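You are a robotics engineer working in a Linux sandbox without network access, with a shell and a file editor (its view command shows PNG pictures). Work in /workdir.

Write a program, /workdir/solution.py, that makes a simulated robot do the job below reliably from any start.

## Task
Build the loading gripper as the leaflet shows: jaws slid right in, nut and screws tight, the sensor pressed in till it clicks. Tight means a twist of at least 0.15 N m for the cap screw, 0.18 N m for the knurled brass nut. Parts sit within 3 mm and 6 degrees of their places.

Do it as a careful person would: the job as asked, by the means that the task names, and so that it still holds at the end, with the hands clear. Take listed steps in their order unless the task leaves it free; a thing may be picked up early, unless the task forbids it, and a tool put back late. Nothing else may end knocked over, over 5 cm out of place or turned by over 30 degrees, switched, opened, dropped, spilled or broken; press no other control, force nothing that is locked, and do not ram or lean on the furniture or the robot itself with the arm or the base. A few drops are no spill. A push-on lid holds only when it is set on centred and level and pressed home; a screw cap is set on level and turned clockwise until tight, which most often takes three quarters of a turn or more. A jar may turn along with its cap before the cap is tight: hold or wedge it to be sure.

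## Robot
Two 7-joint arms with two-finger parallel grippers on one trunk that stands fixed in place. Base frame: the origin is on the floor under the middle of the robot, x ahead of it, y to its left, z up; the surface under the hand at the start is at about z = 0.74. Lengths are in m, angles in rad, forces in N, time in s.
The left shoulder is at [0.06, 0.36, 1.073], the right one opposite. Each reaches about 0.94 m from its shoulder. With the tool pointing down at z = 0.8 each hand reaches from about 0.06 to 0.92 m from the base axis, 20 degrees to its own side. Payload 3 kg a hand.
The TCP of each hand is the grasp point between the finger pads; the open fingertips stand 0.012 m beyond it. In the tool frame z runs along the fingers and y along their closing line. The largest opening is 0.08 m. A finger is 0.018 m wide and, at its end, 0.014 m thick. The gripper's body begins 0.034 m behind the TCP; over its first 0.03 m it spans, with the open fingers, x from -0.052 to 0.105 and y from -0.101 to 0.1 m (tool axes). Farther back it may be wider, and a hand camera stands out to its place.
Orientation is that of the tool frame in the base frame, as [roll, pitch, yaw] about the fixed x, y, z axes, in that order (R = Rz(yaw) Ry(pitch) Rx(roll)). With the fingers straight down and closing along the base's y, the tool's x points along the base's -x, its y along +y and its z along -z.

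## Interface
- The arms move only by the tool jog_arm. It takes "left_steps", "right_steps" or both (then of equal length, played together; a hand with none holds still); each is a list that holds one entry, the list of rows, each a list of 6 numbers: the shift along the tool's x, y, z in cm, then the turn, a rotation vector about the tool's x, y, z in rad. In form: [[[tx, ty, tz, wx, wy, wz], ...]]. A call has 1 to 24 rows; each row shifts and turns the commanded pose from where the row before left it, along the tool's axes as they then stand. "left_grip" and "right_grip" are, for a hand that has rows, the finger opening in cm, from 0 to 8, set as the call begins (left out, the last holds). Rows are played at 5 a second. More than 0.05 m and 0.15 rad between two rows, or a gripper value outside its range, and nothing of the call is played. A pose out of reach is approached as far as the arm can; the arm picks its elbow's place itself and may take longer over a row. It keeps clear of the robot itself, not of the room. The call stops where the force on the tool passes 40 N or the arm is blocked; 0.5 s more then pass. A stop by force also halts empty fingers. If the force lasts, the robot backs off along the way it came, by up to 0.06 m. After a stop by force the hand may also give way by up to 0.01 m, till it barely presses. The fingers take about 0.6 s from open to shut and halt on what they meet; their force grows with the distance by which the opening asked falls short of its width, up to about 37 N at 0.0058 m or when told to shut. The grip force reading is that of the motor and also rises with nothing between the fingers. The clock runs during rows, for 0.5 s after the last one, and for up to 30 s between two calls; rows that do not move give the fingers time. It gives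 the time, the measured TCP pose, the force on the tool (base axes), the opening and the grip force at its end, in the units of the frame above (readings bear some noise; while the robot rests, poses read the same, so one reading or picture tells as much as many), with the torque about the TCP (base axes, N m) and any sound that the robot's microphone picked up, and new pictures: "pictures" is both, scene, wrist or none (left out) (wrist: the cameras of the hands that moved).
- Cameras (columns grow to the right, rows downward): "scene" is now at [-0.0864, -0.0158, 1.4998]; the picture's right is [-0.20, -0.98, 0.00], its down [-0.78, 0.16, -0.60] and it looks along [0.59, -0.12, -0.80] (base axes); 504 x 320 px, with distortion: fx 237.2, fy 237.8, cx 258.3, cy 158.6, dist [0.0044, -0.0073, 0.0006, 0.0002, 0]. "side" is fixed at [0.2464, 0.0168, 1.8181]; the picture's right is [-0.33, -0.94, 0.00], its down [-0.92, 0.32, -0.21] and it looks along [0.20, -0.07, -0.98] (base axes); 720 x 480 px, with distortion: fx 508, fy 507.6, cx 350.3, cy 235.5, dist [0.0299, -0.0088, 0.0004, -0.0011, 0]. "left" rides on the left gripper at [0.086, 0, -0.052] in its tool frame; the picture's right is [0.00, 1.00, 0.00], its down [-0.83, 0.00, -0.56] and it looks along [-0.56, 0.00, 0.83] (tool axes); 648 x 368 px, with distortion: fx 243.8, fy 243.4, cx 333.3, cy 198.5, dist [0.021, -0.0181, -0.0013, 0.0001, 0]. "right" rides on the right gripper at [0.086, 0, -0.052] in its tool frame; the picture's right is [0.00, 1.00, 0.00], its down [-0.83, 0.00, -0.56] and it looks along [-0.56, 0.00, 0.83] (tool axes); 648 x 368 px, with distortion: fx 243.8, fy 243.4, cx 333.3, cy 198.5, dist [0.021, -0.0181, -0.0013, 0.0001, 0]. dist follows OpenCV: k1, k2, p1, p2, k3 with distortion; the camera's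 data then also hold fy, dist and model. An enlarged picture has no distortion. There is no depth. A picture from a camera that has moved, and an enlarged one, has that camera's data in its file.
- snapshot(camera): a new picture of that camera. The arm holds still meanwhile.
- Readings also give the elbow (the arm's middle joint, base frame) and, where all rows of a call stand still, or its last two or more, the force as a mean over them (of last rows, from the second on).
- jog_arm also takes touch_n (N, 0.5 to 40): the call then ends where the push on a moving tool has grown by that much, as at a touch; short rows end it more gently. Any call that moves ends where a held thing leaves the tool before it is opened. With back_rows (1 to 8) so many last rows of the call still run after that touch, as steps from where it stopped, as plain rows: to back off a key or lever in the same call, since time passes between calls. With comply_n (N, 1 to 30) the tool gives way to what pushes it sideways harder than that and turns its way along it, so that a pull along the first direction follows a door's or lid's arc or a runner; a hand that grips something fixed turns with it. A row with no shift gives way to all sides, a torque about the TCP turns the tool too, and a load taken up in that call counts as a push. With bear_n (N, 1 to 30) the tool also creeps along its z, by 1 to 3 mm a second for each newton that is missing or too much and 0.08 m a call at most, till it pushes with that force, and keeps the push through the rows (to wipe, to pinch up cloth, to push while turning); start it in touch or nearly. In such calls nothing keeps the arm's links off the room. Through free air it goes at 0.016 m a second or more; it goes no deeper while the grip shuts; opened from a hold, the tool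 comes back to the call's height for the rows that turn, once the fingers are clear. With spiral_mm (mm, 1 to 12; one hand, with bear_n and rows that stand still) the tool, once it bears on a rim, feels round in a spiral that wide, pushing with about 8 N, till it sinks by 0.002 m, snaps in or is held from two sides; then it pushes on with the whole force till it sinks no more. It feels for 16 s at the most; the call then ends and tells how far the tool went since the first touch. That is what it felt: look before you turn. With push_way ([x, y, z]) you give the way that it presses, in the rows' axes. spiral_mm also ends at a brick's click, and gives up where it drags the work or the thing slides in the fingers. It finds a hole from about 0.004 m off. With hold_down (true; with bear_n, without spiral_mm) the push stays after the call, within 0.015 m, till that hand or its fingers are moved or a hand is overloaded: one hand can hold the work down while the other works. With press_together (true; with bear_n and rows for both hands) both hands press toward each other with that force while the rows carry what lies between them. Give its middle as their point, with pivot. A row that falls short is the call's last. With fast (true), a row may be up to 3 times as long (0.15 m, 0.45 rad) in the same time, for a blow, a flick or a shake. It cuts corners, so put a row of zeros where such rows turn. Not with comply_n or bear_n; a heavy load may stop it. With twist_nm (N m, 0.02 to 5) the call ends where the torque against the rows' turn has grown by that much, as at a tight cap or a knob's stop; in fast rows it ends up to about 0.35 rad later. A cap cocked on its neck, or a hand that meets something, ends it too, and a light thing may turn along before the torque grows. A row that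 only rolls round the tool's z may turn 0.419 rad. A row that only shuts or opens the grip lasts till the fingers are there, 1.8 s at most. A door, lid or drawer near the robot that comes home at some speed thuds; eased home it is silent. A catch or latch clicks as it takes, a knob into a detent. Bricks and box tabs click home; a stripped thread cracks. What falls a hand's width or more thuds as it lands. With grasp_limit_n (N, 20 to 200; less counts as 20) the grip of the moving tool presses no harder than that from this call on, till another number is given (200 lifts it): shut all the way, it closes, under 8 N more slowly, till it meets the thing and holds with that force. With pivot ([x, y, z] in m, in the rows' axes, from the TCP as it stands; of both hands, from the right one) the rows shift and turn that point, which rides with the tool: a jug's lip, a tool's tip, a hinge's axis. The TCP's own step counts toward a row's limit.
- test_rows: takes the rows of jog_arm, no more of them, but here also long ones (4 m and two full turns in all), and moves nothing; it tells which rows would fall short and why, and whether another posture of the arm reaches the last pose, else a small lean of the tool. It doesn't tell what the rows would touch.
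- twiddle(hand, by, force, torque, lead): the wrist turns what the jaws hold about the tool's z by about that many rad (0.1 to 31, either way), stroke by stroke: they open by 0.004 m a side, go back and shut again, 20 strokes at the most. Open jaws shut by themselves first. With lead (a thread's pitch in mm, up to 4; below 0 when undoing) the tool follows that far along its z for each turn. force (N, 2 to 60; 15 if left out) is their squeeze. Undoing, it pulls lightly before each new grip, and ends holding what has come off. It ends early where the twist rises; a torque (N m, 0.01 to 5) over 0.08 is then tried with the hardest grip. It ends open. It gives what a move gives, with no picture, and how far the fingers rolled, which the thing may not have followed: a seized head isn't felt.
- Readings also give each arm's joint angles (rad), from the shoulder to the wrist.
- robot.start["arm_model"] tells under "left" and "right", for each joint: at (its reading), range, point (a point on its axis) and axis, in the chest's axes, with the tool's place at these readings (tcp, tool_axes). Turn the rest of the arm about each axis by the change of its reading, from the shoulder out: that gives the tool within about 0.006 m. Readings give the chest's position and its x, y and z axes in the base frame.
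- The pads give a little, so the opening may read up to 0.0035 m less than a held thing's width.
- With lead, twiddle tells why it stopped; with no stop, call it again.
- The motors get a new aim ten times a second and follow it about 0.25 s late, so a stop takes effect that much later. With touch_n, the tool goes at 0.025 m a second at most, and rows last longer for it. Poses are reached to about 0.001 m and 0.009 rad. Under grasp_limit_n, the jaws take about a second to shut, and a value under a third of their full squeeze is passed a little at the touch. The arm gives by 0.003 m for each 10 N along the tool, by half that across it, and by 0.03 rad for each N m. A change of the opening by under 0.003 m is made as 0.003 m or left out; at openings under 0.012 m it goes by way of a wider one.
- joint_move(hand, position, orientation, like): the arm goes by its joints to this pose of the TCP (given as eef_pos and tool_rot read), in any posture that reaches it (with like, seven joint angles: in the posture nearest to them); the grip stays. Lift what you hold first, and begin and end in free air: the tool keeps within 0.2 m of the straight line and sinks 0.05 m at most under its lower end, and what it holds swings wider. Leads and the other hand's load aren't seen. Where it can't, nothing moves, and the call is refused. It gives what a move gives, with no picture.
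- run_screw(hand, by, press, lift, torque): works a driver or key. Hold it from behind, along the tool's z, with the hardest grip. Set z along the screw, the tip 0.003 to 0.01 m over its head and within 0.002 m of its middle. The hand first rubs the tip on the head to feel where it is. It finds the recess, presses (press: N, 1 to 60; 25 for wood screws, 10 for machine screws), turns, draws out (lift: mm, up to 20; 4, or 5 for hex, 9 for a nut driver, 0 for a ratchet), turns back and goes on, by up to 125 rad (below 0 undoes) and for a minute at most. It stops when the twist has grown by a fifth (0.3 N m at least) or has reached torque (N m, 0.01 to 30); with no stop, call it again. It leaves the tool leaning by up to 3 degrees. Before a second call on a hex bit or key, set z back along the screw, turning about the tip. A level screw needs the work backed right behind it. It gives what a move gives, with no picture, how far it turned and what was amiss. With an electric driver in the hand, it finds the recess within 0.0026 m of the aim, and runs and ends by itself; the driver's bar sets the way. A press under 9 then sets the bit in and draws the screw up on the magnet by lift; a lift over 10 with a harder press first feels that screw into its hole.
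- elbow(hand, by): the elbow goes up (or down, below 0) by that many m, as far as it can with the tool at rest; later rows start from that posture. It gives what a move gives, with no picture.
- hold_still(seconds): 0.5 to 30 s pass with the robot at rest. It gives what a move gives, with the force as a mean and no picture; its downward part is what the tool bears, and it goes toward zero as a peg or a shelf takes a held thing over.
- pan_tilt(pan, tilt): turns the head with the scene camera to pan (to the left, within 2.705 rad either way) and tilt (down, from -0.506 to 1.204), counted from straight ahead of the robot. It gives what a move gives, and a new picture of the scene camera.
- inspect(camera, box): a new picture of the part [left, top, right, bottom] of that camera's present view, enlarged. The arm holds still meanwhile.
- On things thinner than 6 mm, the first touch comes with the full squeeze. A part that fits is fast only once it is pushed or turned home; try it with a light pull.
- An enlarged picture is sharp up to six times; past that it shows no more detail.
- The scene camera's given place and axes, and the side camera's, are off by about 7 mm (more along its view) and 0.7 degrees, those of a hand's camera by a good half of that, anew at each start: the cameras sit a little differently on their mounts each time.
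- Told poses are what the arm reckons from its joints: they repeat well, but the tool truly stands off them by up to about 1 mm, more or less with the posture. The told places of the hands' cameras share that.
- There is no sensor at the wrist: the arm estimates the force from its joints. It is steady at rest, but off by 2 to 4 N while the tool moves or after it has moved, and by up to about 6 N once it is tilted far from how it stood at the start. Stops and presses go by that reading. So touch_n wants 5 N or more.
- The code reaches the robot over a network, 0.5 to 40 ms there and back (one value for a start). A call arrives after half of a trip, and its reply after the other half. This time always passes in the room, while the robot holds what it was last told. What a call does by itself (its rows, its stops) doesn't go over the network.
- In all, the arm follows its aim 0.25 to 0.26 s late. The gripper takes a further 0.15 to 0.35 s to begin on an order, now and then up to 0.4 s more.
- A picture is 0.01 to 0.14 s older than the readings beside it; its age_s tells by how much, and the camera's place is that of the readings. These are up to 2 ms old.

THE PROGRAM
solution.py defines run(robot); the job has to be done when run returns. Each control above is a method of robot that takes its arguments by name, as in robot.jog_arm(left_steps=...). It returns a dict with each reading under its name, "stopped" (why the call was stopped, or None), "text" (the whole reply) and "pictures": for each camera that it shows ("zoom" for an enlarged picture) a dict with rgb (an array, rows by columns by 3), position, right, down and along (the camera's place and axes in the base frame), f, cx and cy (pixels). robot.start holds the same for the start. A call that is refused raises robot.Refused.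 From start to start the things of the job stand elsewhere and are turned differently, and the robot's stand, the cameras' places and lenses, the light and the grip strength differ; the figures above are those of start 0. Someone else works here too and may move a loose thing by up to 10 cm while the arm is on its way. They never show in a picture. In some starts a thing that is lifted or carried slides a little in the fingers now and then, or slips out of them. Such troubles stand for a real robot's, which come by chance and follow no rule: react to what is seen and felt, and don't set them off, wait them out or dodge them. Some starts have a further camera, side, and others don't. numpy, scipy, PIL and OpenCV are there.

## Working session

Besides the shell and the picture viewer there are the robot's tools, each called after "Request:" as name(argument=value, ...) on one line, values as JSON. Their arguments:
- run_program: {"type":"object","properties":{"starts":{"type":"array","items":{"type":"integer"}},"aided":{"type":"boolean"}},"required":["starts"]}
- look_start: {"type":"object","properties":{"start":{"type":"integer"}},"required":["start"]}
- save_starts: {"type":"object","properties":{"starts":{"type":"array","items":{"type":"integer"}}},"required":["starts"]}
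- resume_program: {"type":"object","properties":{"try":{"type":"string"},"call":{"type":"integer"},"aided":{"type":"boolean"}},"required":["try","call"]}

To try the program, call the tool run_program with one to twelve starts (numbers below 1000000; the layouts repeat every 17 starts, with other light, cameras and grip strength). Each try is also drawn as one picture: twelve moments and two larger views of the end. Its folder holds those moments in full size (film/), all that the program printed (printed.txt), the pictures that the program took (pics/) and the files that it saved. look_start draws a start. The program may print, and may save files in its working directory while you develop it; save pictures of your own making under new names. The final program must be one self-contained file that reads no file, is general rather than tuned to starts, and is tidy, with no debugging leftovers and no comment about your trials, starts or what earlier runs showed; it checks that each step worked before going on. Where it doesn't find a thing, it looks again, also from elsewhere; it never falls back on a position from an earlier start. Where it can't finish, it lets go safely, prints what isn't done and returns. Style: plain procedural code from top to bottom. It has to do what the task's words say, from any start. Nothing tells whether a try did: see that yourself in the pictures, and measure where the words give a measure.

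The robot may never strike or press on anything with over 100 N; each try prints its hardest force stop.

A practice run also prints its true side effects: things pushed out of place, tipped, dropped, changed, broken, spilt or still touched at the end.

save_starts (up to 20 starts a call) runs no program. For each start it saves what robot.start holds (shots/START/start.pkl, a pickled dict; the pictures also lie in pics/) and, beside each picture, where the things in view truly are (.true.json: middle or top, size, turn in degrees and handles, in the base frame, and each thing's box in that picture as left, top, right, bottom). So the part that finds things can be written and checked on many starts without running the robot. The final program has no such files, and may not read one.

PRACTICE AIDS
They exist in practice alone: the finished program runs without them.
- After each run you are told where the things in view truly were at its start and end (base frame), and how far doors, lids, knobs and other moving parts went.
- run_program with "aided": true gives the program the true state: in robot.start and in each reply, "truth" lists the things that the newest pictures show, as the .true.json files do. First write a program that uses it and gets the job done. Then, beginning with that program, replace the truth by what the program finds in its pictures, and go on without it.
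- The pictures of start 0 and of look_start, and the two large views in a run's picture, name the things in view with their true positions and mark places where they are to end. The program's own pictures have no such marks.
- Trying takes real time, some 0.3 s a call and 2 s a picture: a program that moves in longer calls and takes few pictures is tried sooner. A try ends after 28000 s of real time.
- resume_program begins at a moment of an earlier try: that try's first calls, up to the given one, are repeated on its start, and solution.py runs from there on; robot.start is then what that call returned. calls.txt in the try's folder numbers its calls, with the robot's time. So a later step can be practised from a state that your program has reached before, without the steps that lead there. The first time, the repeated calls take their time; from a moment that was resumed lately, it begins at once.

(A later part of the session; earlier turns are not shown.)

```bash
cd /workdir; cat src/25_parts.py src/30_fit.py
```

```text
CHUCK_FLOOR = 56.3 * MM
HOLDER_OUT = 101.5 * MM


def chuck_shape():
    """The round body; z = 0 is the floor of its slots, x runs out along one of them."""
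    shape = new_shape(2.0)
    add_round(shape, [(76, -8.4), (76, -1.6), (75.2, -0.8)], 'slate', rims=[0, 1])
    add_round(shape, [(64, -56), (64, -8.8)], 'slate', rims=[])
    add_round(shape, [(7, -0.8), (7, 48.7), (6, 49.7)], 'steel', rims=[1])
    add_round(shape, [(4, 49.7), (4, 61.3), (3, 62.3)], 'steel', rims=[2])
    for k in range(3):
        for half, inner, z0, z1 in ((13.7, 20.5, -0.8, 6.25), (9.6, 17.3, 6.25, 13.3)):
            a = np.arcsin(half / 63.9)
            arc = [(63.9 * np.cos(t), 63.9 * np.sin(t)) for t in np.linspace(a, 120 * DEG - a, 25)]
            outline = spun([(inner, half)] + arc + spun([(inner, -half)], 120 * DEG), k * 120 * DEG)
            add_solid(shape, level(outline[::2], z0) + level(outline[::2], z1)
                      + level([outline[1], outline[-2]], z0) + level([outline[1], outline[-2]], z1), 'slate')
            add_path(shape, level(outline, z0))
            if z0 > 0:
                add_path(shape, level(outline, z1))
            for corner in outline[:2] + outline[-2:]:
                add_line(shape, corner + (z0,), corner + (z1,))
    return finish(shape)


def holder_shape():
    """The sensor's socket; x points away from the body."""
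    shape = new_shape()
    add_round(shape, [(11, 0), (11, 56.9), (10.2, 57.7)], 'slate', rims=[1])
    add_circle(shape, 7.6, 57.7)
    add_circle(shape, 6.3, 56.4)
    return finish(shape)


def plate_shape():
    """The base plate with the socket's arm, in the socket's axes."""
    shape = new_shape(3.0)
    outline = [(x - 101.5, y) for x, y in spun([(69, 69), (-69, 69), (-69, -69), (69, -69)], -120 * DEG)]
    add_prism(shape, level(outline, 0), level(outline, 10), 'slate')
    add_box(shape, (-40, 0), (-7, 7), (0, 17), 'slate')
    return finish(shape)


def sleeve_shape(radius, height, colour):
    shape = new_shape()
    add_round(shape, [(radius - 1.2, 0), (radius, 1.2), (radius, height - 1.2), (radius - 1.2, height)], colour)
    for z, into in ((0, 1.2), (height, -1.2)):
        add_circle(shape, 8.55, z)
        add_circle(shape, 7.35, z + into)
    shape['solids'] = []
    for k in range(10):
        add_solid(shape, [(r * np.cos(a), r * np.sin(a), z) for a in (2 * k + np.array([-0.3, 1, 2.3])) * 18 * DEG
                          for r, z in ((7.9, 1.2), (9.1, 0), (radius - 1.2, 0), (radius, 1.2), (radius, height - 1.2),
                                       (radius - 1.2, height), (9.1, height), (7.9, height - 1.2))
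                          if r > 10 or abs(a - (2 * k + 1) * 18 * DEG) > 0.1], colour)
    return finish(shape)


def nut_shape():
    shape = new_shape()
    add_round(shape, [(12.5, 0), (13.3, 1), (13.3, 11), (12.5, 12)], 'brass', rims=[0, 3])
    add_circle(shape, 4.85, 0)
    add_circle(shape, 4.85, 12)
    return finish(shape)


def star_shape():
    shape = new_shape()
    add_round(shape, [(11.5, 0), (12, 0.45), (12, 12.45), (11.4, 13.05)], 'steel', rims=[1, 2, 3])
    for radius, z in ((7.35, 0.45), (7.35, 12.55), (7.8, 13.05)):
        add_circle(shape, radius, z)
    for k in range(3):
        outline = spun([(9, 5.5), (43.7, 4.3), (45.7, 0), (43.7, -4.3), (9, -5.5)], k * 120 * DEG)
        add_prism(shape, level(outline, 0.45), level(outline, 3.95), 'steel')
    return finish(shape)


def jaw_shape():
    """x runs from the nose to the end with the pin."""
    shape = new_shape()
    for half, nose, z0, z1 in ((12.8, 11.3, 0, 6.1), (9.05, 7, 6.1, 27)):
        outline = [(26, half), (-22, half), (-26, nose), (-26, -nose), (-22, -half), (26, -half)]
        add_prism(shape, level(outline, z0), level(outline, z1), 'steel')
    add_circle(shape, 4, 27, x=6, step=0.5)
    add_round(shape, [(3, 27), (3, 32.7), (1.7, 34)], 'steel', x=19)
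    return finish(shape)


def finger_shape():
    """The origin lies under the screw hole, x runs from the upright to the pin hole."""
    shape = new_shape()
    outline = [(20, 0), (20, 9.5), (-16.9, 9.5), (-16.9, 39.6), (-20.9, 50), (-26, 50), (-26, 0)]
    for y in (-11, 11):
        add_path(shape, [(x, y, z) for x, z in outline])
    for x, z in outline:
        add_line(shape, (x, -11, z), (x, 11, z))
    add_box(shape, (-26, 20), (-11, 11), (0, 9.5), 'red')
    add_solid(shape, [(x, y, z) for x, z in outline[3:] + [(-16.9, 0)] for y in (-11, 11)], 'red')
    pad = [(-26, 9.1), (-27.4, 9.1), (-27.4, -9.1), (-26, -9.1)]
    add_prism(shape, level(pad, 34.3), level(pad, 49.3), 'steel')
    for z in (0, 9.5):
        add_circle(shape, 4.45, z, step=0.6)
        add_circle(shape, 3.3, z, x=13, step=0.6)
    return finish(shape)


def screw_shape():
    shape = new_shape(0.5)
    add_round(shape, [(2.7, 0), (3.9, 1.3), (3.9, 17)], 'black', rims=[0])
    add_round(shape, [(6.5, 17), (6.5, 25)], 'black')
    return finish(shape)


def sensor_shape():
    shape = new_shape(0.7)
    add_round(shape, [(4.6, 0), (6, 1.4), (6, 20)], 'steel', rims=[0, 1])
    add_round(shape, [(9, 20), (9.5, 20.5), (9.5, 24.5), (9, 25)], 'steel')
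    add_round(shape, [(8, 25), (8, 44), (6, 46)], 'green')
    return finish(shape)


RACK_TOP = 28
SCREW_HOLES = (-65, -25, 15)
SENSOR_HOLE = 62


def rack_shape():
    shape = new_shape(2.0)
    outline = [(85, 20), (-85, 20), (-85, -20), (85, -20)]
    add_prism(shape, level(outline, 0), level(outline, RACK_TOP), 'wood')
    for x in SCREW_HOLES:
        add_circle(shape, 4.26, RACK_TOP, x=x, step=0.6)
    add_circle(shape, 6.5, RACK_TOP, x=SENSOR_HOLE, step=0.6)
    return finish(shape)


KEY_SEAT = 6


def add_key(shape, tip):
    outline = [(3.4 * np.sin(a), 3.4 * np.cos(a)) for a in np.arange(6) * 60 * DEG]
    add_prism(shape, level(outline, tip), level(outline, tip + 85.6), 'black')
    cores = np.array([(x, y, tip + z) for x in (-31.2, 31.2) for y in (-4.3, 4.3) for z in (90.2, 100.6)])
    for i, a in enumerate(cores):
        for b in cores[:i]:
            if np.sum(a != b) == 1:
                add_cone(shape, a, b, 4.6, 4.6)
    ball = 4.6 * unit(np.array([(x, y, z) for x in (-1, 0, 1) for y in (-1, 0, 1) for z in (-1, 0, 1)], float))
    add_solid(shape, (cores[:, None] + ball).reshape(-1, 3), 'orange')


def key_shape():
    """The hex key; the origin is its tip, x runs along its handle."""
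    shape = new_shape(0.8)
    add_key(shape, 0)
    return finish(shape)


def stand_shape(with_key):
    shape = new_shape(1.5)
    outline = [(24.8, 24.8), (-24.8, 24.8), (-24.8, -24.8), (24.8, -24.8)]
    add_prism(shape, level(outline, 0), level(outline, 40), 'steel')
    add_circle(shape, 4.26, 40, step=0.6)
    if with_key:
        add_key(shape, KEY_SEAT)
    return finish(shape)


def leaflet_shape():
    """The origin is the middle of its lower edge, x points behind it."""
    shape = new_shape(5.0)
    add_solid(shape, [(x, y, z) for x, z in ((0, 0), (134, 266), (193, 0)) for y in (-210, 210)], 'paper')
    add_path(shape, [(134, -210, 266), (0, -210, 0), (0, 210, 0), (134, 210, 266)], closed=False)
    return finish(shape)


SHAPES = {'chuck': chuck_shape(), 'holder': holder_shape(), 'plate': plate_shape(), 'rack': rack_shape(),
          'key': key_shape(), 'stand': stand_shape(False), 'stand with key': stand_shape(True),
          'leaflet': leaflet_shape(), 'ring': sleeve_shape(16, 24, 'bronze'),
          'buffer': sleeve_shape(13, 14, 'blue'), 'nut': nut_shape(), 'star': star_shape(), 'jaw': jaw_shape(),
          'finger': finger_shape(), 'screw': screw_shape(), 'sensor': sensor_shape()}


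# ---------------------------------------------------------------- fitting a shape to a picture

def project(view, points):
    local = apply(inv(view['camera']), points)
    return local[..., :2] / np.maximum(local[..., 2:], 1e-3) * view['f'] + view['centre']


def sight(view, pixels, height):
    """Where the rays through these pixels meet the level plane at this height."""
    pixels = np.asarray(pixels, float)
    rays = np.concatenate([(pixels - view['centre']) / view['f'], np.ones(pixels.shape[:-1] + (1,))], -1)
    rays = rays @ view['camera'][:3, :3].T
    eye = view['camera'][:3, 3]
    return eye + rays * (height - eye[2]) / np.minimum(rays[..., 2:], -1e-3)


def hidden(points, eye, shape, grow):
    """Which points the shape, grown by that much, hides from the eye (all in the shape's axes)."""
    out = np.zeros(len(points), bool)
    rays = eye - points
    aside = np.linalg.norm(np.cross(shape['middle'] - points, unit(rays)), axis=1)
    near = np.flatnonzero(aside < shape['radius'] + abs(grow))
    for solid in shape['solids'] if len(near) else ():
        normals, offsets = solid['planes'][:, :3], solid['planes'][:, 3] - grow
        outside = points[near] @ normals.T + offsets
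        slope = rays[near] @ normals.T
        cross = -outside / np.where(np.abs(slope) < 1e-12, 1e-12, slope)
        enter = np.where(slope < 0, cross, 0).max(1)
        leave = np.where(slope >= 0, cross, 1).min(1)
        out[near[np.maximum(enter, 0) < np.minimum(leave, 1)]] = True
    return out


def seen_edges(view, shape, pose, others=(), thin=None):
    """Points and tangents, in the shape's axes, of the edges and outlines that this view shows."""
    eye = apply(inv(pose), view['camera'][:3, 3])
    edges = [shape['edges']]
    centre, axis, radius, taper = np.split(shape['rounds'], [3, 6, 7], axis=1)
    height = np.sum((eye - centre) * axis, axis=1, keepdims=True)
    facing = eye - centre - height * axis
    cosine = (radius - taper * height) / (np.linalg.norm(facing, axis=1, keepdims=True) + 1e-9)
    for side in (-1, 1):
        out = cosine * unit(facing) + side * np.sqrt(np.maximum(1 - cosine ** 2, 0)) * np.cross(axis, unit(facing))
        edges.append(np.c_[centre + radius * out, unit(axis - taper * out)][np.abs(cosine[:, 0]) < 0.97])
    edges = np.vstack(edges)
    edges = edges[::max(1, len(edges) // (2 * thin))] if thin else edges
    world = apply(pose, edges[:, :3])
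    pixels = project(view, world)
    keep = (pixels > 4).all(1) & (pixels < np.array(view['rgb'].shape[1::-1]) - 5).all(1)
    keep &= np.abs(np.sum(unit(eye - edges[:, :3]) * edges[:, 3:], axis=1)) < 0.97
    keep[keep] = ~hidden(edges[keep, :3], eye, shape, -0.12 * MM)
    for other, at in others:
        back = inv(at)
        keep[keep] = ~hidden(apply(back, world[keep]), apply(back, view['camera'][:3, 3]), other, 0.4 * MM)
    return edges[keep, :3], edges[keep, 3:]


def find_edges(view, pose, points, tangents, reach):
    """For each edge point its pixel, its normal, and the offsets and strengths of the picture's edges near it."""
    pixels = project(view, apply(pose, points))
    along = unit(project(view, apply(pose, points + 1e-4 * tangents)) - pixels)
    normals = along[:, ::-1] * [1, -1]
    steps = np.arange(-int(reach) - 2, int(reach) + 3)
    profile = 0
    for side in (-1.5, 0, 1.5):
        at = ((pixels + side * along)[:, None] + steps[:, None] * normals[:, None]).astype(np.float32)
        profile = profile + cv2.remap(view['smooth'], at, None, cv2.INTER_LINEAR, borderMode=cv2.BORDER_REPLICATE) / 3
    slope = np.linalg.norm(profile[:, 2:] - profile[:, :-2], axis=2) / 2
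    left, middle, right = slope[:, :-2], slope[:, 1:-1], slope[:, 2:]
    peaks = np.where((middle > left) & (middle >= right) & (middle > view['noise']), middle, 0)
    offsets = steps[2:-2] + 0.5 * (left - right) / np.minimum(left - 2 * middle + right, -1e-6)
    best = np.argsort(-peaks, axis=1)[:, :4]
    return pixels, normals, np.take_along_axis(offsets, best, 1), np.take_along_axis(peaks, best, 1) / view['noise']


def choose_edges(misses, strengths, spread):
    """Picks a picture edge for each point: its miss in pixels and a weight."""
    weights = np.minimum(strengths / 4, 1) * (1 + 0.15 * np.log(np.maximum(strengths, 1)))
    weights = weights * np.exp(-0.5 * np.minimum((misses / spread) ** 2, 60))
    pick = weights.argmax(1)[:, None]
    return np.take_along_axis(misses, pick, 1)[:, 0], np.take_along_axis(weights, pick, 1)[:, 0]


def fit_pose(view, shape, pose, sigmas, others=(), reach=3 * MM, axes=None):
    """Moves the pose till the shape's edges lie on the picture's.

    sigmas say how far it may shift and turn along the given axes (its own if left out).
    Returns the pose and the share of the shape's edges that were found."""
    axes = squared(pose if axes is None else axes)
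    held, change, sigmas = squared(inv(axes) @ pose), np.zeros(6), np.array(sigmas, float)
    scale = view['f'] / np.linalg.norm(view['camera'][:3, 3] - apply(pose, shape['middle']))
    width, share = max(reach * scale, 3.0), 0.0
    while True:
        points, tangents = seen_edges(view, shape, pose, others)
        if len(points) < 12:
            return pose, 0.0
        pixels, normals, offsets, strengths = find_edges(view, pose, points, tangents, width)
        last = width <= 3.0
        for spread in (1.3, 1.0, 1.0) if last else np.geomspace(width / 1.5, max(width / 4, 1.3), 4):
            now = np.sum((project(view, apply(pose, points)) - pixels) * normals, axis=1)
            misses, weights = choose_edges(offsets - now[:, None], strengths, spread)
            slopes = np.array([np.sum((project(view, apply(axes @ nudge(change + d) @ held, points)) - pixels) * normals,
                                      axis=1) - now for d in np.eye(6) * 1e-5]).T / 1e-5 * sigmas
            trust = weights / (4 * spread ** 2)
            change += sigmas * np.linalg.solve(slopes.T @ (slopes * trust[:, None]) + np.eye(6),
                                               slopes.T @ (misses * trust) - change / sigmas)
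            pose = axes @ nudge(change) @ held
            share = np.mean((np.abs(misses) < 1.5) & (weights > 0.1))
        if last:
            return pose, share
        width = max(width / 2.2, 3.0)


def make_view(picture):
    camera = np.eye(4)
    camera[:3] = np.c_[picture['right'], picture['down'], picture['along'], picture['position']]
    smooth = cv2.GaussianBlur(np.float32(255 * (picture['rgb'] / 255) ** 0.8), (0, 0), 0.8)
    grain = np.median(np.linalg.norm(smooth[:, 2:] - smooth[:, :-2], axis=2)) / 2
    return {'rgb': picture['rgb'], 'smooth': smooth, 'noise': max(1.0, 1.6 * grain),
            'camera': squared(camera), 'f': picture['f'], 'centre': np.array([picture['cx'], picture['cy']])}
```

```bash
cd /workdir; cat src/35_find.py
```

```text
# ---------------------------------------------------------------- finding things in a picture

# Hue (degrees) and strength of each colour, counted from the table's wood, and its lightness.
COLOURS = {'table': (0, 360, 0, 0.07, -1.0, 9), 'red': (-18, 60, 0.25, 9, -9, 9), 'orange': (-55, -25, 0.38, 9, -9, 9),
           'bronze': (-140, -30, 0.14, 9, -9, 9), 'brass': (-140, -62, 0.12, 9, -9, 9), 'wood': (-55, 30, 0.06, 0.35, -9, 9),
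           'green': (165, 205, 0.3, 9, -9, 9), 'blue': (105, 145, 0.62, 9, -9, 9), 'slate': (105, 140, 0.34, 0.62, -9, 9),
           'steel': (100, 140, 0.13, 0.38, -0.9, 9), 'paper': (95, 145, 0.12, 0.36, -0.1, 9), 'black': (0, 360, 0, 0.45, -9, -0.75)}
WARMTHS = np.arange(0.24, 0.8, 0.02)
# For each kind of thing: how many there are, the colour that gives it away, and the turn that leaves it the same.
KINDS = {'chuck': (1, 'slate', 120), 'rack': (1, 'wood', 360), 'stand with key': (1, 'orange', 180), 'key': (0, 'orange', 360),
         'finger': (3, 'red', 360), 'buffer': (1, 'blue', 0), 'sensor': (1, 'green', 0), 'ring': (1, 'bronze', 0),
         'nut': (1, 'bronze', 0), 'star': (1, 'steel', 120), 'stand': (0, 'steel', 90), 'jaw': (3, 'steel', 360),
         'screw': (3, 'black', 0)}
# The faces on which each kind can lie, as directions in its own axes; the usual one comes first.
FACES = {'chuck': [-Z], 'rack': [-Z], 'stand with key': [-Z], 'stand': [-Z], 'key': [(0, 1, -0.061)],
         'finger': [-Z, Y, -Y, -X, (0.7, 0, 0.71)], 'buffer': [-Z, X], 'ring': [-Z, X], 'nut': [-Z, X], 'star': [-Z, Z],
         'jaw': [-Z, (0, 1, 0.18), (0, -1, 0.18), X, (-0.15, 0, 1)],
         'sensor': [(1, 0, 0.077), (1, 0, -0.183), Z], 'screw': [(1, 0, -0.166), Z]}


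def resting(kind, face):
    """The thing's pose when it lies on that face with its middle over the origin."""
    face, shape = unit(np.array(face, float)), SHAPES[kind]
    axis = np.cross(face, -Z)
    pose = turn((unit(axis) if axis.any() else X) * np.arccos(-face[2]))
    middle = apply(pose, shape['middle'])
    return shift(-middle[0], -middle[1], -apply(pose, shape['corners'])[:, 2].min()) @ pose


def colour_masks(view):
    """Which pixels have each of the colours, taking the warmest broad tone in the picture for the table's."""
    if 'masks' not in view:
        logs = np.log(cv2.GaussianBlur(np.float32(view['rgb']), (0, 0), 0.9) + 6)
        tones = np.dstack([logs[..., 0] - logs[..., 1], logs[..., 2] - logs[..., 1], logs[..., 1]])
        bare = tones[~silhouette(view, solids_of(state['things'])) & (tones[..., 2] > 3.8)][::7]
        warmth = bare[:, 0] - bare[:, 1]
        counts = np.array([np.sum(np.abs(warmth - w) < 0.04) for w in WARMTHS])
        broad = (counts > 0.012 * logs[..., 0].size) & (counts >= np.maximum(np.roll(counts, 1), np.roll(counts, -1)))
        if broad.any():
            state['wood'][view['hand']] = np.median(bare[np.abs(warmth - WARMTHS[broad][-1]) < 0.06], 0)
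        red, blue, light = np.float32(tones - state['wood'].get(view['hand'], [0.17, -0.26, 4.8])).transpose(2, 0, 1)
        strength, hue = cv2.cartToPolar(red.copy(), blue.copy(), angleInDegrees=True)
        view['masks'] = {name: ((hue - h0) % 360 <= h1 - h0) & (s0 <= strength) & (strength < s1) & (l0 < light) & (light < l1)
                         for name, (h0, h1, s0, s1, l0, l1) in COLOURS.items()}
        for metal in ('bronze', 'brass', 'steel'):
            view['masks'][metal] |= view['rgb'][..., 1] > 245  # glare
    return view['masks']


def solids_of(things):
    return [(SHAPES[thing['kind']], thing['pose']) for thing in things]


def scale_at(view, point):
    """Pixels to a metre."""
    return view['f'] / np.linalg.norm(view['camera'][:3, 3] - point)


def look_up(image, pixels, outside=0):
    u, v = np.moveaxis(np.rint(pixels).astype(int), -1, 0)
    inside = (u >= 0) & (v >= 0) & (u < image.shape[1]) & (v < image.shape[0])
    return np.where(inside, image[np.where(inside, v, 0), np.where(inside, u, 0)], outside)


def silhouette(view, things, grow=0.0):
    mask = np.zeros(view['rgb'].shape[:2], np.uint8)
    for shape, pose in things:
        for solid in shape['solids']:
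            outline = cv2.convexHull(np.int32(np.clip(project(view, apply(pose, solid['points'])), -9000, 9000)))
            cv2.fillConvexPoly(mask, outline, 1)
            cv2.polylines(mask, [outline], True, 1, 1 + int(2 * grow * scale_at(view, pose[:3, 3])))
    return mask > 0


def colour_share(view, shape, pose, also=(), moves=np.zeros((1, 3))):
    """The share of the shape that has its right colours, for each of these shifts."""
    masks, total = colour_masks(view), 0
    for colour, points in shape['filling'].items():
        pixels = project(view, apply(pose, points) + moves[:, None])
        total = total + np.any([look_up(masks[name], pixels) for name in (colour, *also)], axis=0).sum(1)
    return total / sum(len(points) for points in shape['filling'].values())


def edge_share(view, shape, pose, others=(), slack=0.25 * MM):
    """How well the picture's edges lie on the shape's, from 0 to 1."""
    points, tangents = seen_edges(view, shape, pose, others)
    if len(points) < 12:
        return 0.0
    spread = max(0.9, slack * scale_at(view, pose[:3, 3]))
    offsets, strengths = find_edges(view, pose, points, tangents, 2 * spread + 1)[2:]
    return np.mean((np.minimum(strengths / 3, 1) * np.exp(-0.5 * (offsets / spread) ** 2)).max(1))


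def shown_share(view, shape, pose, others=()):
    """The share of the shape that is in the picture and not behind or inside the others."""
    points = apply(pose, np.vstack(list(shape['filling'].values())))
    pixels = project(view, points)
    shown = (pixels > 3).all(1) & (pixels < np.array(view['rgb'].shape[1::-1]) - 4).all(1)
    for other, at in others:
        shown[shown] = ~hidden(apply(inv(at), points[shown]), apply(inv(at), view['camera'][:3, 3]), other, 0.5 * MM)
    return shown.mean()


def likeness(view, shape, pose, others=()):
    """How well the shape at that pose accounts for the picture, from 0 to 1."""
    masks, shown = colour_masks(view), shown_share(view, shape, pose, others)
    rim = silhouette(view, [(shape, pose)], 4 * MM) & ~silhouette(view, [(shape, pose), *others], 2 * MM)
    spill = np.sum(masks[next(iter(shape['filling']))] & rim) / max(rim.sum(), 1)
    colours = min(1, colour_share(view, shape, pose)[0] / 0.7 / max(shown, 0.5))
    return edge_share(view, shape, pose, others) * np.sqrt(colours) * np.clip(1.15 - spill, 0, 1) * min(1, 0.1 + shown)


def evidence(view, shape, pose, others):
    """By how many patches of the picture the shape's edges are borne out, less those that belie them."""
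    points, tangents = seen_edges(view, shape, pose, others)
    if len(points) < 12:
        return 0.0
    size = max(3.0, 1.5 * MM * scale_at(view, pose[:3, 3]))
    pixels, _, offsets, strengths = find_edges(view, pose, points, tangents, size)
    found = (np.minimum(strengths / 3, 1) * np.exp(-0.5 * (3 * offsets / size) ** 2)).max(1)
    patches = np.unique(pixels // size, axis=0, return_inverse=True)[1].ravel()
    return np.sum(np.bincount(patches, found - 0.5) / np.bincount(patches))


def overlap(a, b):
    """The share of thing a that lies inside thing b."""
    points = apply(inv(b['pose']) @ a['pose'], np.vstack(list(SHAPES[a['kind']]['filling'].values())))
    return np.mean(np.any([(points @ solid['planes'][:, :3].T + solid['planes'][:, 3]).max(1) < 1 * MM
                           for solid in SHAPES[b['kind']]['solids']], axis=0))


def middle_of(thing):
    return apply(thing['pose'], SHAPES[thing['kind']]['middle'])


def edge_maps(view, blur):
    """The strength of the picture's edges across each of eight directions, spread by that many pixels."""
    blur = int(round(blur))
    if ('edges', blur) not in view:
        dx, dy = (cv2.Sobel(view['smooth'], cv2.CV_32F, *order) / 8 for order in ((1, 0), (0, 1)))
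        xx, xy, yy = (dx * dx).sum(2), (dx * dy).sum(2), (dy * dy).sum(2)
        strength = np.clip(np.sqrt(xx + yy) / view['noise'] / 6 - 0.2, 0, 1)
        double = np.arctan2(2 * xy, xx - yy)
        maps = [strength * np.maximum(np.cos(double - k * np.pi / 4), 0) ** 2 for k in range(8)]
        view['edges', blur] = np.stack([cv2.blur(cv2.dilate(np.float32(m), np.ones((blur, blur))), (3, 3)) for m in maps])
    return view['edges', blur]


def scan(view, shape, pose, reach, plane=(X, Y), others=(), coloured=True):
    """Slides the shape in a plane, up to reach (m), over the picture's edges. Returns the best score and pose."""
    step = max(1.5 * MM if coloured else 0.7 * MM, reach / 14)
    line = np.arange(-int(reach / step), int(reach / step) + 1) * step
    moves = np.stack(np.meshgrid(line, line), -1).reshape(-1, 2) @ np.array(plane)
    colours = colour_share(view, shape, pose, moves=moves) if coloured else np.zeros(len(moves))
    moves, colours = moves[colours >= 0.5 * colours.max()], colours[colours >= 0.5 * colours.max()]
    points, tangents = seen_edges(view, shape, pose, others, thin=100)
    if len(points) < 12:
        return 0.0, pose
    along = project(view, apply(pose, points + 1e-4 * tangents)) - project(view, apply(pose, points))
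    ways = np.rint(np.arctan2(-along[:, 0], along[:, 1]) * 8 / np.pi).astype(int) % 8
    maps = edge_maps(view, max(step * scale_at(view, apply(pose, shape['middle'])), 2))
    pixels = np.rint(project(view, apply(pose, points) + moves[:, None])).astype(int)
    u, v = np.moveaxis(np.clip(pixels, 0, [maps.shape[2] - 1, maps.shape[1] - 1]), -1, 0)
    scores = maps[ways, v, u].mean(1) + 0.4 * colours
    return scores.max(), shift(*moves[scores.argmax()]) @ pose


def best_of(tried, count):
    """The poses of the best few of these (score, pose) pairs that differ from each other."""
    picked, top = [], max(score for score, _ in tried)
    for score, pose in sorted(tried, key=lambda pair: -pair[0]):
        if len(picked) < count and score > 0.8 * top and all(np.linalg.norm(gap(pose, p) * [100, 100, 100, 1, 1, 1]) > 0.4 for p in picked):
            picked.append(pose)
    return picked


def unspun(kind, pose, like):
    """The pose of a round thing, turned about its axis to be nearest the other."""
    twist = inv(pose) @ like
    return pose if KINDS.get(kind, (0, 0, 1))[2] else pose @ turn(Z * np.arctan2(twist[1, 0] - twist[0, 1], twist[0, 0] + twist[1, 1]))


def settle(view, shape, pose, others=(), reach=3 * MM, propped=False):
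    """Fits a thing that lies on a level face, or one that rests on its lowest corner and is propped up by another."""
    corners = apply(pose, shape['corners'])
    pivot = corners[corners[:, 2].argmin()] if propped else apply(pose, shape['middle'])
    tipping = [1.5 * MM, 0.15, 0.15] if propped else [0.4 * MM, 0.003, 0.003]
    return fit_pose(view, shape, pose, [8 * MM, 8 * MM, *tipping, 0.3], others, reach, shift(*pivot))[0]


def any_faces(kind):
    """Directions that between them come near whatever side of a thing may point down."""
    period = KINDS[kind][2]
    return [(np.sin(tilt) * np.cos(spin), np.sin(tilt) * np.sin(spin), np.cos(tilt)) for tilt in np.arange(7.5, 180, 15) * DEG
            for spin in (np.arange(0, period, 18 / np.sin(tilt)) * DEG if period else [0])]


def placings(view, kind, pixel, face, floor):
    """Scores and rough poses of the thing lying on that face round that pixel, one for each way that it may be turned."""
    shape, rest = SHAPES[kind], resting(kind, face)
    point = sight(view, pixel, floor + apply(rest, shape['filling'].get(KINDS[kind][1], shape['corners']))[:, 2].mean())
    period = KINDS[kind][2] if abs(rest[2, 2]) > 0.999 else 360
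    return [scan(view, shape, shift(*point[:2], floor) @ turn(Z * yaw * DEG) @ rest, 0.8 * shape['radius'])
            for yaw in np.arange(0, max(period, 1), min(15, 0.4 / shape['radius']))]


def match(view, kind, pixel, faces, others=(), floor=None):
    """The likeness and pose of the thing of this kind that best explains the picture round that pixel.

    It lies on the table on one of these faces or, if the height of a floor is given, propped up on that."""
    shape, propped = SHAPES[kind], floor is not None
    tried = [placings(view, kind, pixel, face, floor or state['table']) for face in faces]
    starts = best_of(sum(tried, []), 24) if propped else [pose for ways in tried for pose in best_of(ways, 4)]
    poses = [settle(view, shape, settle(view, shape, pose, others, 4 * MM, propped), others, 2 * MM, propped) for pose in starts]
    scores = [likeness(view, shape, pose, others) for pose in poses]
    # A face with few edges fits almost anything, so of the likely poses the one that explains the most wins.
    return max((pair for pair in zip(scores, poses) if pair[0] >= 0.75 * max(scores)),
               key=lambda pair: evidence(view, shape, pair[1], others), default=(0.0, None))


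def spots(view, colour, radius, known):
    """Middles of the patches of that colour that lie on the table and aren't known things, the thickest first."""
    masks = colour_masks(view)
    ground = masks['table'] | masks['wood']
    scale = scale_at(view, sight(view, np.array(ground.shape[::-1]) / 2, state['table']))
    broad = cv2.distanceTransform(np.uint8(~ground), cv2.DIST_L2, 3) > (radius + 25 * MM) * scale
    clear = cv2.distanceTransform(np.uint8(~broad), cv2.DIST_L2, 3) > (radius + 27 * MM) * scale
    mask = np.uint8(masks[colour] & clear & ~silhouette(view, known, 3 * MM))
    depth = cv2.distanceTransform(cv2.morphologyEx(mask, cv2.MORPH_CLOSE, np.ones((3, 3))), cv2.DIST_L2, 3)
    ring = np.c_[np.cos(np.arange(24) * np.pi / 12), np.sin(np.arange(24) * np.pi / 12)]
    for _ in range(40):
        thickness, pixel = cv2.minMaxLoc(depth)[1::2]
        scale = scale_at(view, sight(view, pixel, state['table']))
        if thickness < max(1.4, 0.07 * radius * scale):
            return
        around = np.concatenate([pixel + ring * (radius + more) * scale for more in (6 * MM, 14 * MM)])
        if look_up(ground, around, 0.4).mean() > 0.3 and not silhouette(view, known, 2 * MM)[pixel[::-1]]:
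            yield np.array(pixel, float)
        cv2.circle(depth, pixel, int(max(0.9 * radius * scale, 2 * thickness)), 0, -1)


def search(view, kinds, known, any_face=False, least=0.45):
    """The things of these kinds that the picture shows, apart from the known ones."""
    found, known = [], list(known)
    for colour in dict.fromkeys(KINDS[kind][1] for kind in KINDS if kind in kinds):
        rivals = [kind for kind in missing() if KINDS[kind][1] == colour]
        for pixel in spots(view, colour, max(SHAPES[kind]['radius'] for kind in rivals), known):
            tries = [(*match(view, kind, pixel, FACES[kind][:None if any_face else 1], known), kind) for kind in rivals]
            score, pose, kind = max(tries, key=lambda one: one[0])
            if score > least:
                found.append({'kind': kind, 'pose': pose, 'score': score, 'at': 'table'})
                known.append((SHAPES[kind], pose))
    return found


def rack_seats(kind, rack):
    """The poses of a screw or the sensor standing in the rack."""
    holes, depth = {'screw': (SCREW_HOLES, 17), 'sensor': ((SENSOR_HOLE,), 20)}[kind]
    return [rack @ shift(x * MM, 0, (RACK_TOP - depth) * MM) for x in holes]


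def search_rack(view, rack, known):
    """The screws and the sensor that stand in the rack."""
    found = []
    for kind in ('screw', 'sensor'):
        shape = SHAPES[kind]
        for seat in rack_seats(kind, rack):
            pose = fit_pose(view, shape, seat, [0.5 * MM] * 3 + [0.01, 0.01, 0.001], known, 1.5 * MM)[0]
            masks, top = colour_masks(view), project(view, apply(pose, shape['corners'][shape['corners'][:, 2] > 0.02]))
            top = (4 * top + top.mean(0)) / 5
            score = edge_share(view, shape, pose, known) * (1 - look_up(masks['wood'] | masks['table'], top, 1).mean()) ** 0.5
            if score > 0.4:
                found.append({'kind': kind, 'pose': pose, 'score': score + 0.15, 'at': 'rack'})
    return found


def search_stand(view, stand, known):
    """The key, if it stands in its stand."""
    shape, seat = SHAPES['key'], placed(state['key at first'], apply(stand, Z * KEY_SEAT * MM))
    poses = [fit_pose(view, shape, seat @ turn(Z * yaw * DEG), [0.5 * MM, 0.5 * MM, 1 * MM, 0.02, 0.02, 0.1], known, 4 * MM)[0]
             for yaw in range(-90, 90, 10)]
    return [{'kind': 'key', 'pose': pose, 'score': likeness(view, shape, pose, known), 'at': 'stand'} for pose in poses]


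def patches(view, kind, near, known):
    """Middles of the thickest patches of the kind's colour round this place, whatever they lie on."""
    colour, radius = KINDS[kind][1], SHAPES[kind]['radius']
    rivals = [({'solids': [solid for solid in shape['solids'] if solid['colour'] == colour]}, pose) for shape, pose in known]
    mask = np.uint8(colour_masks(view)[colour] & ~silhouette(view, rivals, 2 * MM))
    depth = cv2.distanceTransform(cv2.morphologyEx(mask, cv2.MORPH_CLOSE, np.ones((3, 3))), cv2.DIST_L2, 3)
    pixels = np.stack(np.meshgrid(*map(np.arange, mask.shape[::-1])), -1)
    depth[np.linalg.norm(sight(view, pixels, state['table'] + 0.02)[..., :2] - near[:2], axis=2) > 0.08 + radius] = 0
    for _ in range(4):
        thickness, pixel = cv2.minMaxLoc(depth)[1::2]
        if thickness >= 1.4:
            yield np.array(pixel, float)
        cv2.circle(depth, pixel, int(1.2 * radius * scale_at(view, sight(view, pixel, state['table']))), 0, -1)


def find_holder(views, chuck):
    """The pose of the sensor's socket, which stands on the plate beside the body."""
    def score(pose):
        return sum(edge_share(view, SHAPES[kind], pose, [(SHAPES['chuck'], chuck)], 2.5 * MM)
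                   + colour_share(view, SHAPES[kind], pose, ('slate', 'black', 'steel'))[0]
                   for view in views for kind in ('holder', 'plate'))
    foot = shift(*chuck[:2, 3], chuck[2, 3] - CHUCK_FLOOR)
    return max((foot @ turn(Z * yaw * DEG) @ shift(HOLDER_OUT) for yaw in range(0, 360, 2)), key=score)


def find_leaflet(views, chuck):
    """The pose of the leaflet, which stands somewhere behind the body."""
    across = np.linspace(-0.2, 0.2, 9)
    card = np.array([(0.5 * z, y, z) for y in across for z in (0.005, 0.02, 0.1)])
    beside = np.array([(-0.012, y, 0) for y in across] + [(0.5 * z, y, z) for y in (-0.223, 0.223) for z in (0.005, 0.04, 0.08)])
    best = (0, None)
    places = np.stack(np.meshgrid(np.arange(0.09, 0.4, 0.008), np.arange(-0.3, 0.3, 0.012), [0]), -1).reshape(-1, 1, 3)
    places = places + [chuck[0, 3], chuck[1, 3], state['table']]
    for yaw in np.arange(-30, 31, 3) * DEG:
        score = 0
        for view in views:
            on, off = (project(view, apply(turn(Z * yaw), points) + places) for points in (card, beside))
            masks = colour_masks(view)
            score = score + (look_up(masks['paper'], on).mean(1) - look_up(masks['table'], on).mean(1)
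                             + look_up(masks['table'], off).mean(1) - look_up(masks['paper'], off).mean(1)) \
                * np.minimum(1, 3 * look_up(masks['paper'], on).mean(1))
        best = max(best, (score.max(), shift(*places[score.argmax(), 0]) @ turn(Z * yaw)), key=lambda pair: pair[0])
    return best[1]
```

```bash
cd /workdir; cat src/40_arm.py src/45_room.py
```

```text
# ---------------------------------------------------------------- the arms

HANDS = ('left', 'right')
SIDE = {'left': 1, 'right': -1}
DOWN = np.diag([-1.0, 1.0, -1.0, 1.0])
STILL = [0.0] * 6
state = {}


class Trouble(Exception):
    """A step went wrong in a way that another go may mend."""


class Refusal(Trouble):
    """The robot did not take an order, and nothing has moved."""


def call(name, **arguments):
    """Every order to the robot goes through here, so that a thing that leaves the fingers is noticed at once."""
    try:
        reply = getattr(state['robot'], name)(**arguments)
    except state['robot'].Refused as refusal:
        raise Refusal(f'the robot refused {name}: {refusal}')
    if 'left_eef_pos' in reply:
        state['now'] = reply
    state['sounds'] += ''.join(line for line in reply['text'].splitlines() if line.startswith('heard'))
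    state['at rest'] = name in ('inspect', 'hold_still')
    for hand in [hand for hand in state['held'] if reading(hand, 'width') < 2.5 * MM]:
        thing, hold = state['held'].pop(hand)
        thing['pose'] = tool(hand) @ hold
        forget(thing)
        raise Trouble(f'the {thing["kind"]} slipped out of the {hand} hand')
    return reply


def reading(hand, name):
    return np.array(state['now'][f'{hand}_{name}'])


def tool(hand):
    pose = shift(*reading(hand, 'eef_pos'))
    pose[:3, :3] = Rotation.from_euler('xyz', reading(hand, 'tool_rot')).as_matrix()
    return pose


def chain(hand, joints):
    """Tool poses, joint axes and joint places for rows of joint angles."""
    model = state['start']['arm_model'][hand]
    frame = np.tile(np.array(state['start']['chest axes']).T, (len(joints), 1, 1))
    origin = np.tile(state['start']['chest position'], (len(joints), 1))
    axes, places = [], []
    for axis, point, angle in zip(unit(np.array(model['axis'])), np.array(model['point']), (joints - model['at']).T):
        axes.append(frame @ axis)
        places.append(frame @ point + origin)
        skew = np.cross(np.eye(3), axis)
        frame = frame @ (np.eye(3) + np.sin(angle)[:, None, None] * skew + (1 - np.cos(angle))[:, None, None] * (skew @ skew))
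        origin = places[-1] - frame @ point
    poses = np.tile(np.eye(4), (len(joints), 1, 1))
    poses[:, :3, :3] = frame @ np.array(model['tool_axes']).T
    poses[:, :3, 3] = frame @ model['tcp'] + origin
    return poses, np.stack(axes, 1), np.stack(places, 1)


def joint_range(hand):
    low, high = np.array(state['start']['arm_model'][hand]['range']).T
    low[3] = 0.62  # short of the stretched elbow
    return low, high


def postures(hand, poses, seeds=None, rounds=36):
    """Elbow-up joint angles for the poses, and how far each stays from the joints' ends (below 0: out of reach)."""
    low, high = joint_range(hand)
    if seeds is None:
        shoulder = chain(hand, np.zeros((1, 7)))[2][0, 0]
        wrist = poses[:, :3, 3] - 0.2 * poses[:, :3, 2] - shoulder
        bearing = np.arctan2(wrist[:, 1], wrist[:, 0])
        upright = Rotation.from_rotvec(unit(np.cross(poses[:, :3, 2], -Z))
                                       * np.arccos(np.clip(-poses[:, 2, 2], -1, 1))[:, None]).apply(poses[:, :3, 1])
        roll = SIDE[hand] * (np.arctan2(-upright[:, 0], upright[:, 1]) - bearing)
        seeds = np.tile([0, 0.3, 0, 1.9, 0, 0.95, 0], (len(poses), 1))
        seeds[:, 0] = -SIDE[hand] * bearing
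        seeds[:, 6] = wrap(roll - (low[6] + high[6]) / 2) + (low[6] + high[6]) / 2
    joints = np.clip(seeds, low, high)
    for i in range(rounds):
        now, axes, places = chain(hand, joints)
        spin = Rotation.from_matrix(poses[:, :3, :3] @ now[:, :3, :3].transpose(0, 2, 1)).as_rotvec()
        miss = np.c_[poses[:, :3, 3] - now[:, :3, 3], 0.3 * spin]
        slopes = np.concatenate([np.cross(axes, now[:, None, :3, 3] - places), 0.3 * axes], 2)
        inverse = slopes @ np.linalg.inv(slopes.transpose(0, 2, 1) @ slopes + 1e-4 * np.eye(6))
        wish = np.maximum(low + 0.5 - joints, 0) - np.maximum(joints - high + 0.5, 0) - joints * [0, 0, 0.2, 0, 0.04, 0, 0]
        wish = wish[..., None] * (i < rounds - 7)
        step = (inverse @ (miss[..., None] - slopes.transpose(0, 2, 1) @ wish) + wish)[..., 0]
        joints = np.clip(joints + step / np.maximum(1, np.abs(step).max(1, keepdims=True) / 0.35), low, high)
    margin = np.minimum(joints - low, high - joints).min(1)
    return joints, np.where(np.linalg.norm(miss, axis=1) < 1 * MM, margin, -1.0)


def jog(hand, rows, opening=None, **options):
    """Plays rows of (shift in m, turn in rad) until one is stopped, and keeps track of the commanded pose."""
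    if opening is not None:
        options[f'{hand}_grip'] = float(np.clip(opening * 100, 0, 8))
    pivot = shift(*options.get('pivot', ()))
    for row in rows:
        state['aim'][hand] = state['aim'][hand] @ pivot @ nudge(row) @ inv(pivot)
    rows = (np.array(rows, float) * [100, 100, 100, 1, 1, 1]).tolist()
    for i in range(0, len(rows), 24):
        reply = call('jog_arm', **{f'{hand}_steps': [rows[i:i + 24]]}, **options)
        cut = reply['stopped'] or 'out of reach' in reply['text']
        if cut or 'bear_n' in options:
            state['aim'][hand] = tool(hand)
        if cut:
            break
    return reply


def rows_to(start, target, speed):
    """Rows along a straight line at about this speed (m/s)."""
    six = gap(start, target)
    n = max(1, int(np.ceil(max(np.linalg.norm(six[:3]) / min(speed / 5, 0.048), np.linalg.norm(six[3:]) / 0.14))))
    return [np.r_[turn(-six[3:] * i / n)[:3, :3] @ six[:3], six[3:]] / n for i in range(n)]


def move(hand, target, speed=0.15, **options):
    return jog(hand, rows_to(state['aim'][hand], target, speed), **options)


def rolls(angle, step, axis=Z):
    """Rows that turn the tool about an axis of its own."""
    n = max(1, int(np.ceil(abs(angle) / (step if axis is Z else min(step, 0.14)))))
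    return [np.r_[0, 0, 0, axis * angle / n]] * n


def joint_move(hand, pose, joints, splits=2):
    """Goes to the pose by the joints; a way that the robot finds too wide is taken in halves."""
    angles = Rotation.from_matrix(pose[:3, :3]).as_euler('xyz')
    try:
        reply = call('joint_move', hand=hand, position=pose[:3, 3].tolist(), orientation=angles.tolist(), like=joints.tolist())
    except Refusal:
        note('REFUSED', reading(hand, 'joint angles'), joints, tool(hand)[:3, 3], pose[:3, 3])
        if not splits:
            raise
        halfway = (reading(hand, 'joint angles') + joints) / 2
        joint_move(hand, chain(hand, halfway[None])[0][0], halfway, splits - 1)
        return joint_move(hand, pose, joints, splits - 1)
    if np.linalg.norm(gap(tool(hand), pose)[:3]) > 10 * MM:
        raise Trouble(f'a move fell short: {reply["stopped"]}')
    state['aim'][hand] = pose


# ---------------------------------------------------------------- the hand cameras

def hand_camera(hand, pose=None):
    """The unenlarged view from this tool pose, without a picture."""
    picture = state['start']['pictures'][hand]
    return {'camera': (tool(hand) if pose is None else pose) @ state['mount'][hand], 'f': picture['f'],
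            'centre': np.array([picture['cx'], picture['cy']]), 'size': np.array(picture['rgb'].shape[1::-1])}


def photograph(hand, box):
    if not state['at rest']:
        call('hold_still', seconds=0.5)  # pictures are older than the readings, so the arm has to have settled
    picture = call('inspect', camera=hand, box=[int(round(edge)) for edge in box])['pictures']['zoom']
    view = make_view(picture)
    view.update(hand=hand, tool=tool(hand), opening=float(reading(hand, 'width')), camera=tool(hand) @ state['mount'][hand])
    return view


def zoom_on(hand, points, margin):
    """An enlarged picture that holds these points with a margin (m) round them."""
    whole = hand_camera(hand)
    pixels = project(whole, points)
    pad = margin * whole['f'] / np.linalg.norm(np.mean(points, 0) - whole['camera'][:3, 3])
    low = np.clip(pixels.min(0) - pad, 0, whole['size'])
    high = np.clip(pixels.max(0) + pad, 0, whole['size'])
    half = whole['size'] / 2 * np.clip(((high - low) / whole['size']).max(), 1 / 6, 1)
    middle = np.clip((low + high) / 2, half, whole['size'] - half)
    return photograph(hand, np.r_[middle - half, middle + half])


def begin(robot):
    state.update(robot=robot, start=robot.start, now=robot.start, table=0.74, things=[], mount={}, aim={}, held={}, wood={}, sounds='', spin=0.0, doubted=[],
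                 lost=[{'kind': kind, 'near': None, 'sought': True} for kind in KINDS for _ in range(KINDS[kind][0])])
    for hand in HANDS:
        state['aim'][hand] = tool(hand)
        state['mount'][hand] = inv(tool(hand)) @ make_view(robot.start['pictures'][hand])['camera']


# ---------------------------------------------------------------- keeping clear of things
# The room is a relief in cells of 1 mm, widened by each of the margins; the hand is a cloud of points.

MARGINS = (1, 3, 6, 14)
RELIEF_CORNER, RELIEF_SIZE = np.array([0.0, -0.9]), (1400, 1800)
HAND_BOXES = [((-22, 22), (-104, 104), (-66, -32)), ((-30, 30), (-104, 104), (-102, -66)), ((-55, -28), (-18, 18), (-84, -44)),
              ((68, 109), (-17, 17), (-84, -46)), ((30, 80), (-17, 17), (-96, -66)), ((-44, 44), (-44, 44), (-200, -102)),
              ((-25, 25), (44, 92), (-152, -108))]


def finger_boxes(inner, outer):
    """The space that the fingers take between two openings (m), in mm."""
    near, far = inner / 2 / MM, outer / 2 / MM
    return [box for side in (-1, 1) for box in (((-9, 9), sorted((side * near, side * (far + 14.5))), (-6, 12)),
                                                ((-11, 11), sorted((side * (near + 6), side * (far + 27))), (-34, -6)))]


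def box_points(boxes, step):
    clouds = []
    for box in boxes:
        grid = np.stack(np.meshgrid(*(np.linspace(a, b, int((b - a) / step) + 2) for a, b in box)), -1).reshape(-1, 3)
        clouds.append(grid[(np.isclose(grid, np.min(box, 1)) | np.isclose(grid, np.max(box, 1))).any(1)] * MM)
    return np.vstack(clouds)


PALM_POINTS = np.vstack([box_points(HAND_BOXES[:5], 10), box_points(HAND_BOXES[5:], 22)])


def hand_solid(view):
    """The hand as a thing that hides others in its own camera's picture."""
    shape = new_shape()
    for box in finger_boxes(view['opening'], view['opening'] + 2 * MM) + HAND_BOXES[:1]:
        add_box(shape, *box, 'black')
    return finish(shape), view['tool']


def relief_patch(thing):
    """The thing's corner cell and its heights over the table in tenths of a mm."""
    if thing.get('patch', (None,))[0] is not thing['pose']:
        shape, pose = SHAPES[thing['kind']], thing['pose']
        spread = (apply(pose, shape['corners'])[:, :2] - RELIEF_CORNER) / MM
        low, high = np.maximum(spread.min(0).astype(int), 0), np.minimum(spread.max(0).astype(int) + 2, RELIEF_SIZE)
        cells = np.stack(np.meshgrid(*map(np.arange, low, high), indexing='ij'), -1) * MM + RELIEF_CORNER - pose[:2, 3]
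        heights = np.zeros(cells.shape[:2])
        for solid in shape['solids']:
            normals = solid['planes'][:, :3] @ pose[:3, :3].T
            rise = np.where(np.abs(normals[:, 2]) < 1e-6, 1e-6, normals[:, 2])
            levels = -(cells @ normals[:, :2].T + solid['planes'][:, 3]) / rise
            top, bottom = levels[..., rise > 0].min(-1), levels[..., rise < 0].max(-1)
            heights = np.maximum(heights, np.where(top >= bottom, top + pose[2, 3] - state['table'], 0))
        thing['patch'] = (pose, low, np.uint16(heights / MM * 10))
    return thing['patch'][1:]


def relief(without=None):
    heights = np.zeros(RELIEF_SIZE, np.uint16)
    for thing in state['things']:
        if thing is not without and thing['at'] != 'hand':
            (i, j), patch = relief_patch(thing)
            window = heights[i:i + patch.shape[0], j:j + patch.shape[1]]
            np.maximum(window, patch, out=window)
    return [cv2.dilate(heights, cv2.getStructuringElement(cv2.MORPH_ELLIPSE, (2 * m + 1, 2 * m + 1))) for m in MARGINS]


def headroom(reliefs, points):
    """How far the lowest of each row of points stays over each of the reliefs."""
    i, j = np.moveaxis(np.clip(np.rint((points[..., :2] - RELIEF_CORNER) / MM).astype(int), 0, np.array(RELIEF_SIZE) - 1), -1, 0)
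    return np.stack([(points[..., 2] - state['table'] - heights[i, j] * (MM / 10)).min(-1) for heights in reliefs], -1)


def carried(poses, points):
    return points @ poses[:, :3, :3].transpose(0, 2, 1) + poses[:, None, :3, 3]


def arm_points(hand, joints):
    """Points round the wrist and under the forearm."""
    places = chain(hand, joints)[2]
    balls = np.stack([places[:, 6], places[:, 5], (2 * places[:, 5] + places[:, 3]) / 3], 1)
    around = 0.07 * unit(np.array([(x, y, z) for x in (-1, 0, 1) for y in (-1, 0, 1) for z in (-1, 0)], float))
    return (balls[:, :, None] + around).reshape(len(joints), -1, 3)


def clear_between(hand, start, end, reliefs):
    """Whether hand, arm and load keep well clear on the way from one posture to another."""
    joints = np.linspace(start, end, 3 + int(np.abs(end - start).max() / 0.04))
    cloud = [PALM_POINTS, box_points(finger_boxes(0, 0.08), 10)]
    if hand in state['held']:
        thing, hold = state['held'][hand]
        cloud.append(apply(hold, SHAPES[thing['kind']]['corners']))
    points = np.concatenate([carried(chain(hand, joints)[0], np.vstack(cloud)), arm_points(hand, joints)], 1)
    room = headroom(reliefs[-1:], points)[:, 0]
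    return room.min() >= min(20 * MM, room[0] - 2 * MM, room[-1] - 2 * MM) and room[len(room) // 2] > 8 * MM


def parking(hand):
    return shift(0.36, 0.47 * SIDE[hand], state['table'] + 0.34) @ DOWN


def travel(hand, pose, joints=None):
    """Takes the hand to a pose in free air, over whatever is in the way. The other hand makes room."""
    other = HANDS[hand == 'left']
    if not np.allclose(pose, parking(hand)) and np.linalg.norm(gap(tool(other), parking(other))[:3]) > 0.05:
        travel(other, parking(other))
    joints, margin = postures(hand, pose[None], None if joints is None else joints[None])
    if margin[0] < 0:
        raise Trouble(f'the {hand} hand cannot reach there')
    reliefs, here, now = relief(), tool(hand), reading(hand, 'joint angles')
    routes = [[]]
    for height, back in ((0.21, 0), (0.28, 0), (0.35, 0), (0.35, 0.12)):
        first, last = (shift(-back, 0, max(0, state['table'] + height - end[2, 3])) @ end for end in (here, pose))
        routes += [[(first, now)], [(last, joints[0])], [(first, now), (last, joints[0])]]
    for route in sorted(routes, key=len):
        stops = [(stop, *postures(hand, stop[None], seed[None])) for stop, seed in route] + [(pose, joints, margin)]
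        path = [now] + [angles[0] for _, angles, _ in stops]
        if all(m[0] >= 0 for _, _, m in stops) and all(clear_between(hand, a, b, reliefs) for a, b in zip(path, path[1:])):
            for stop, angles, _ in stops:
                joint_move(hand, stop, angles[0])
            return
    raise Trouble(f'the {hand} hand has no clear way there')
```

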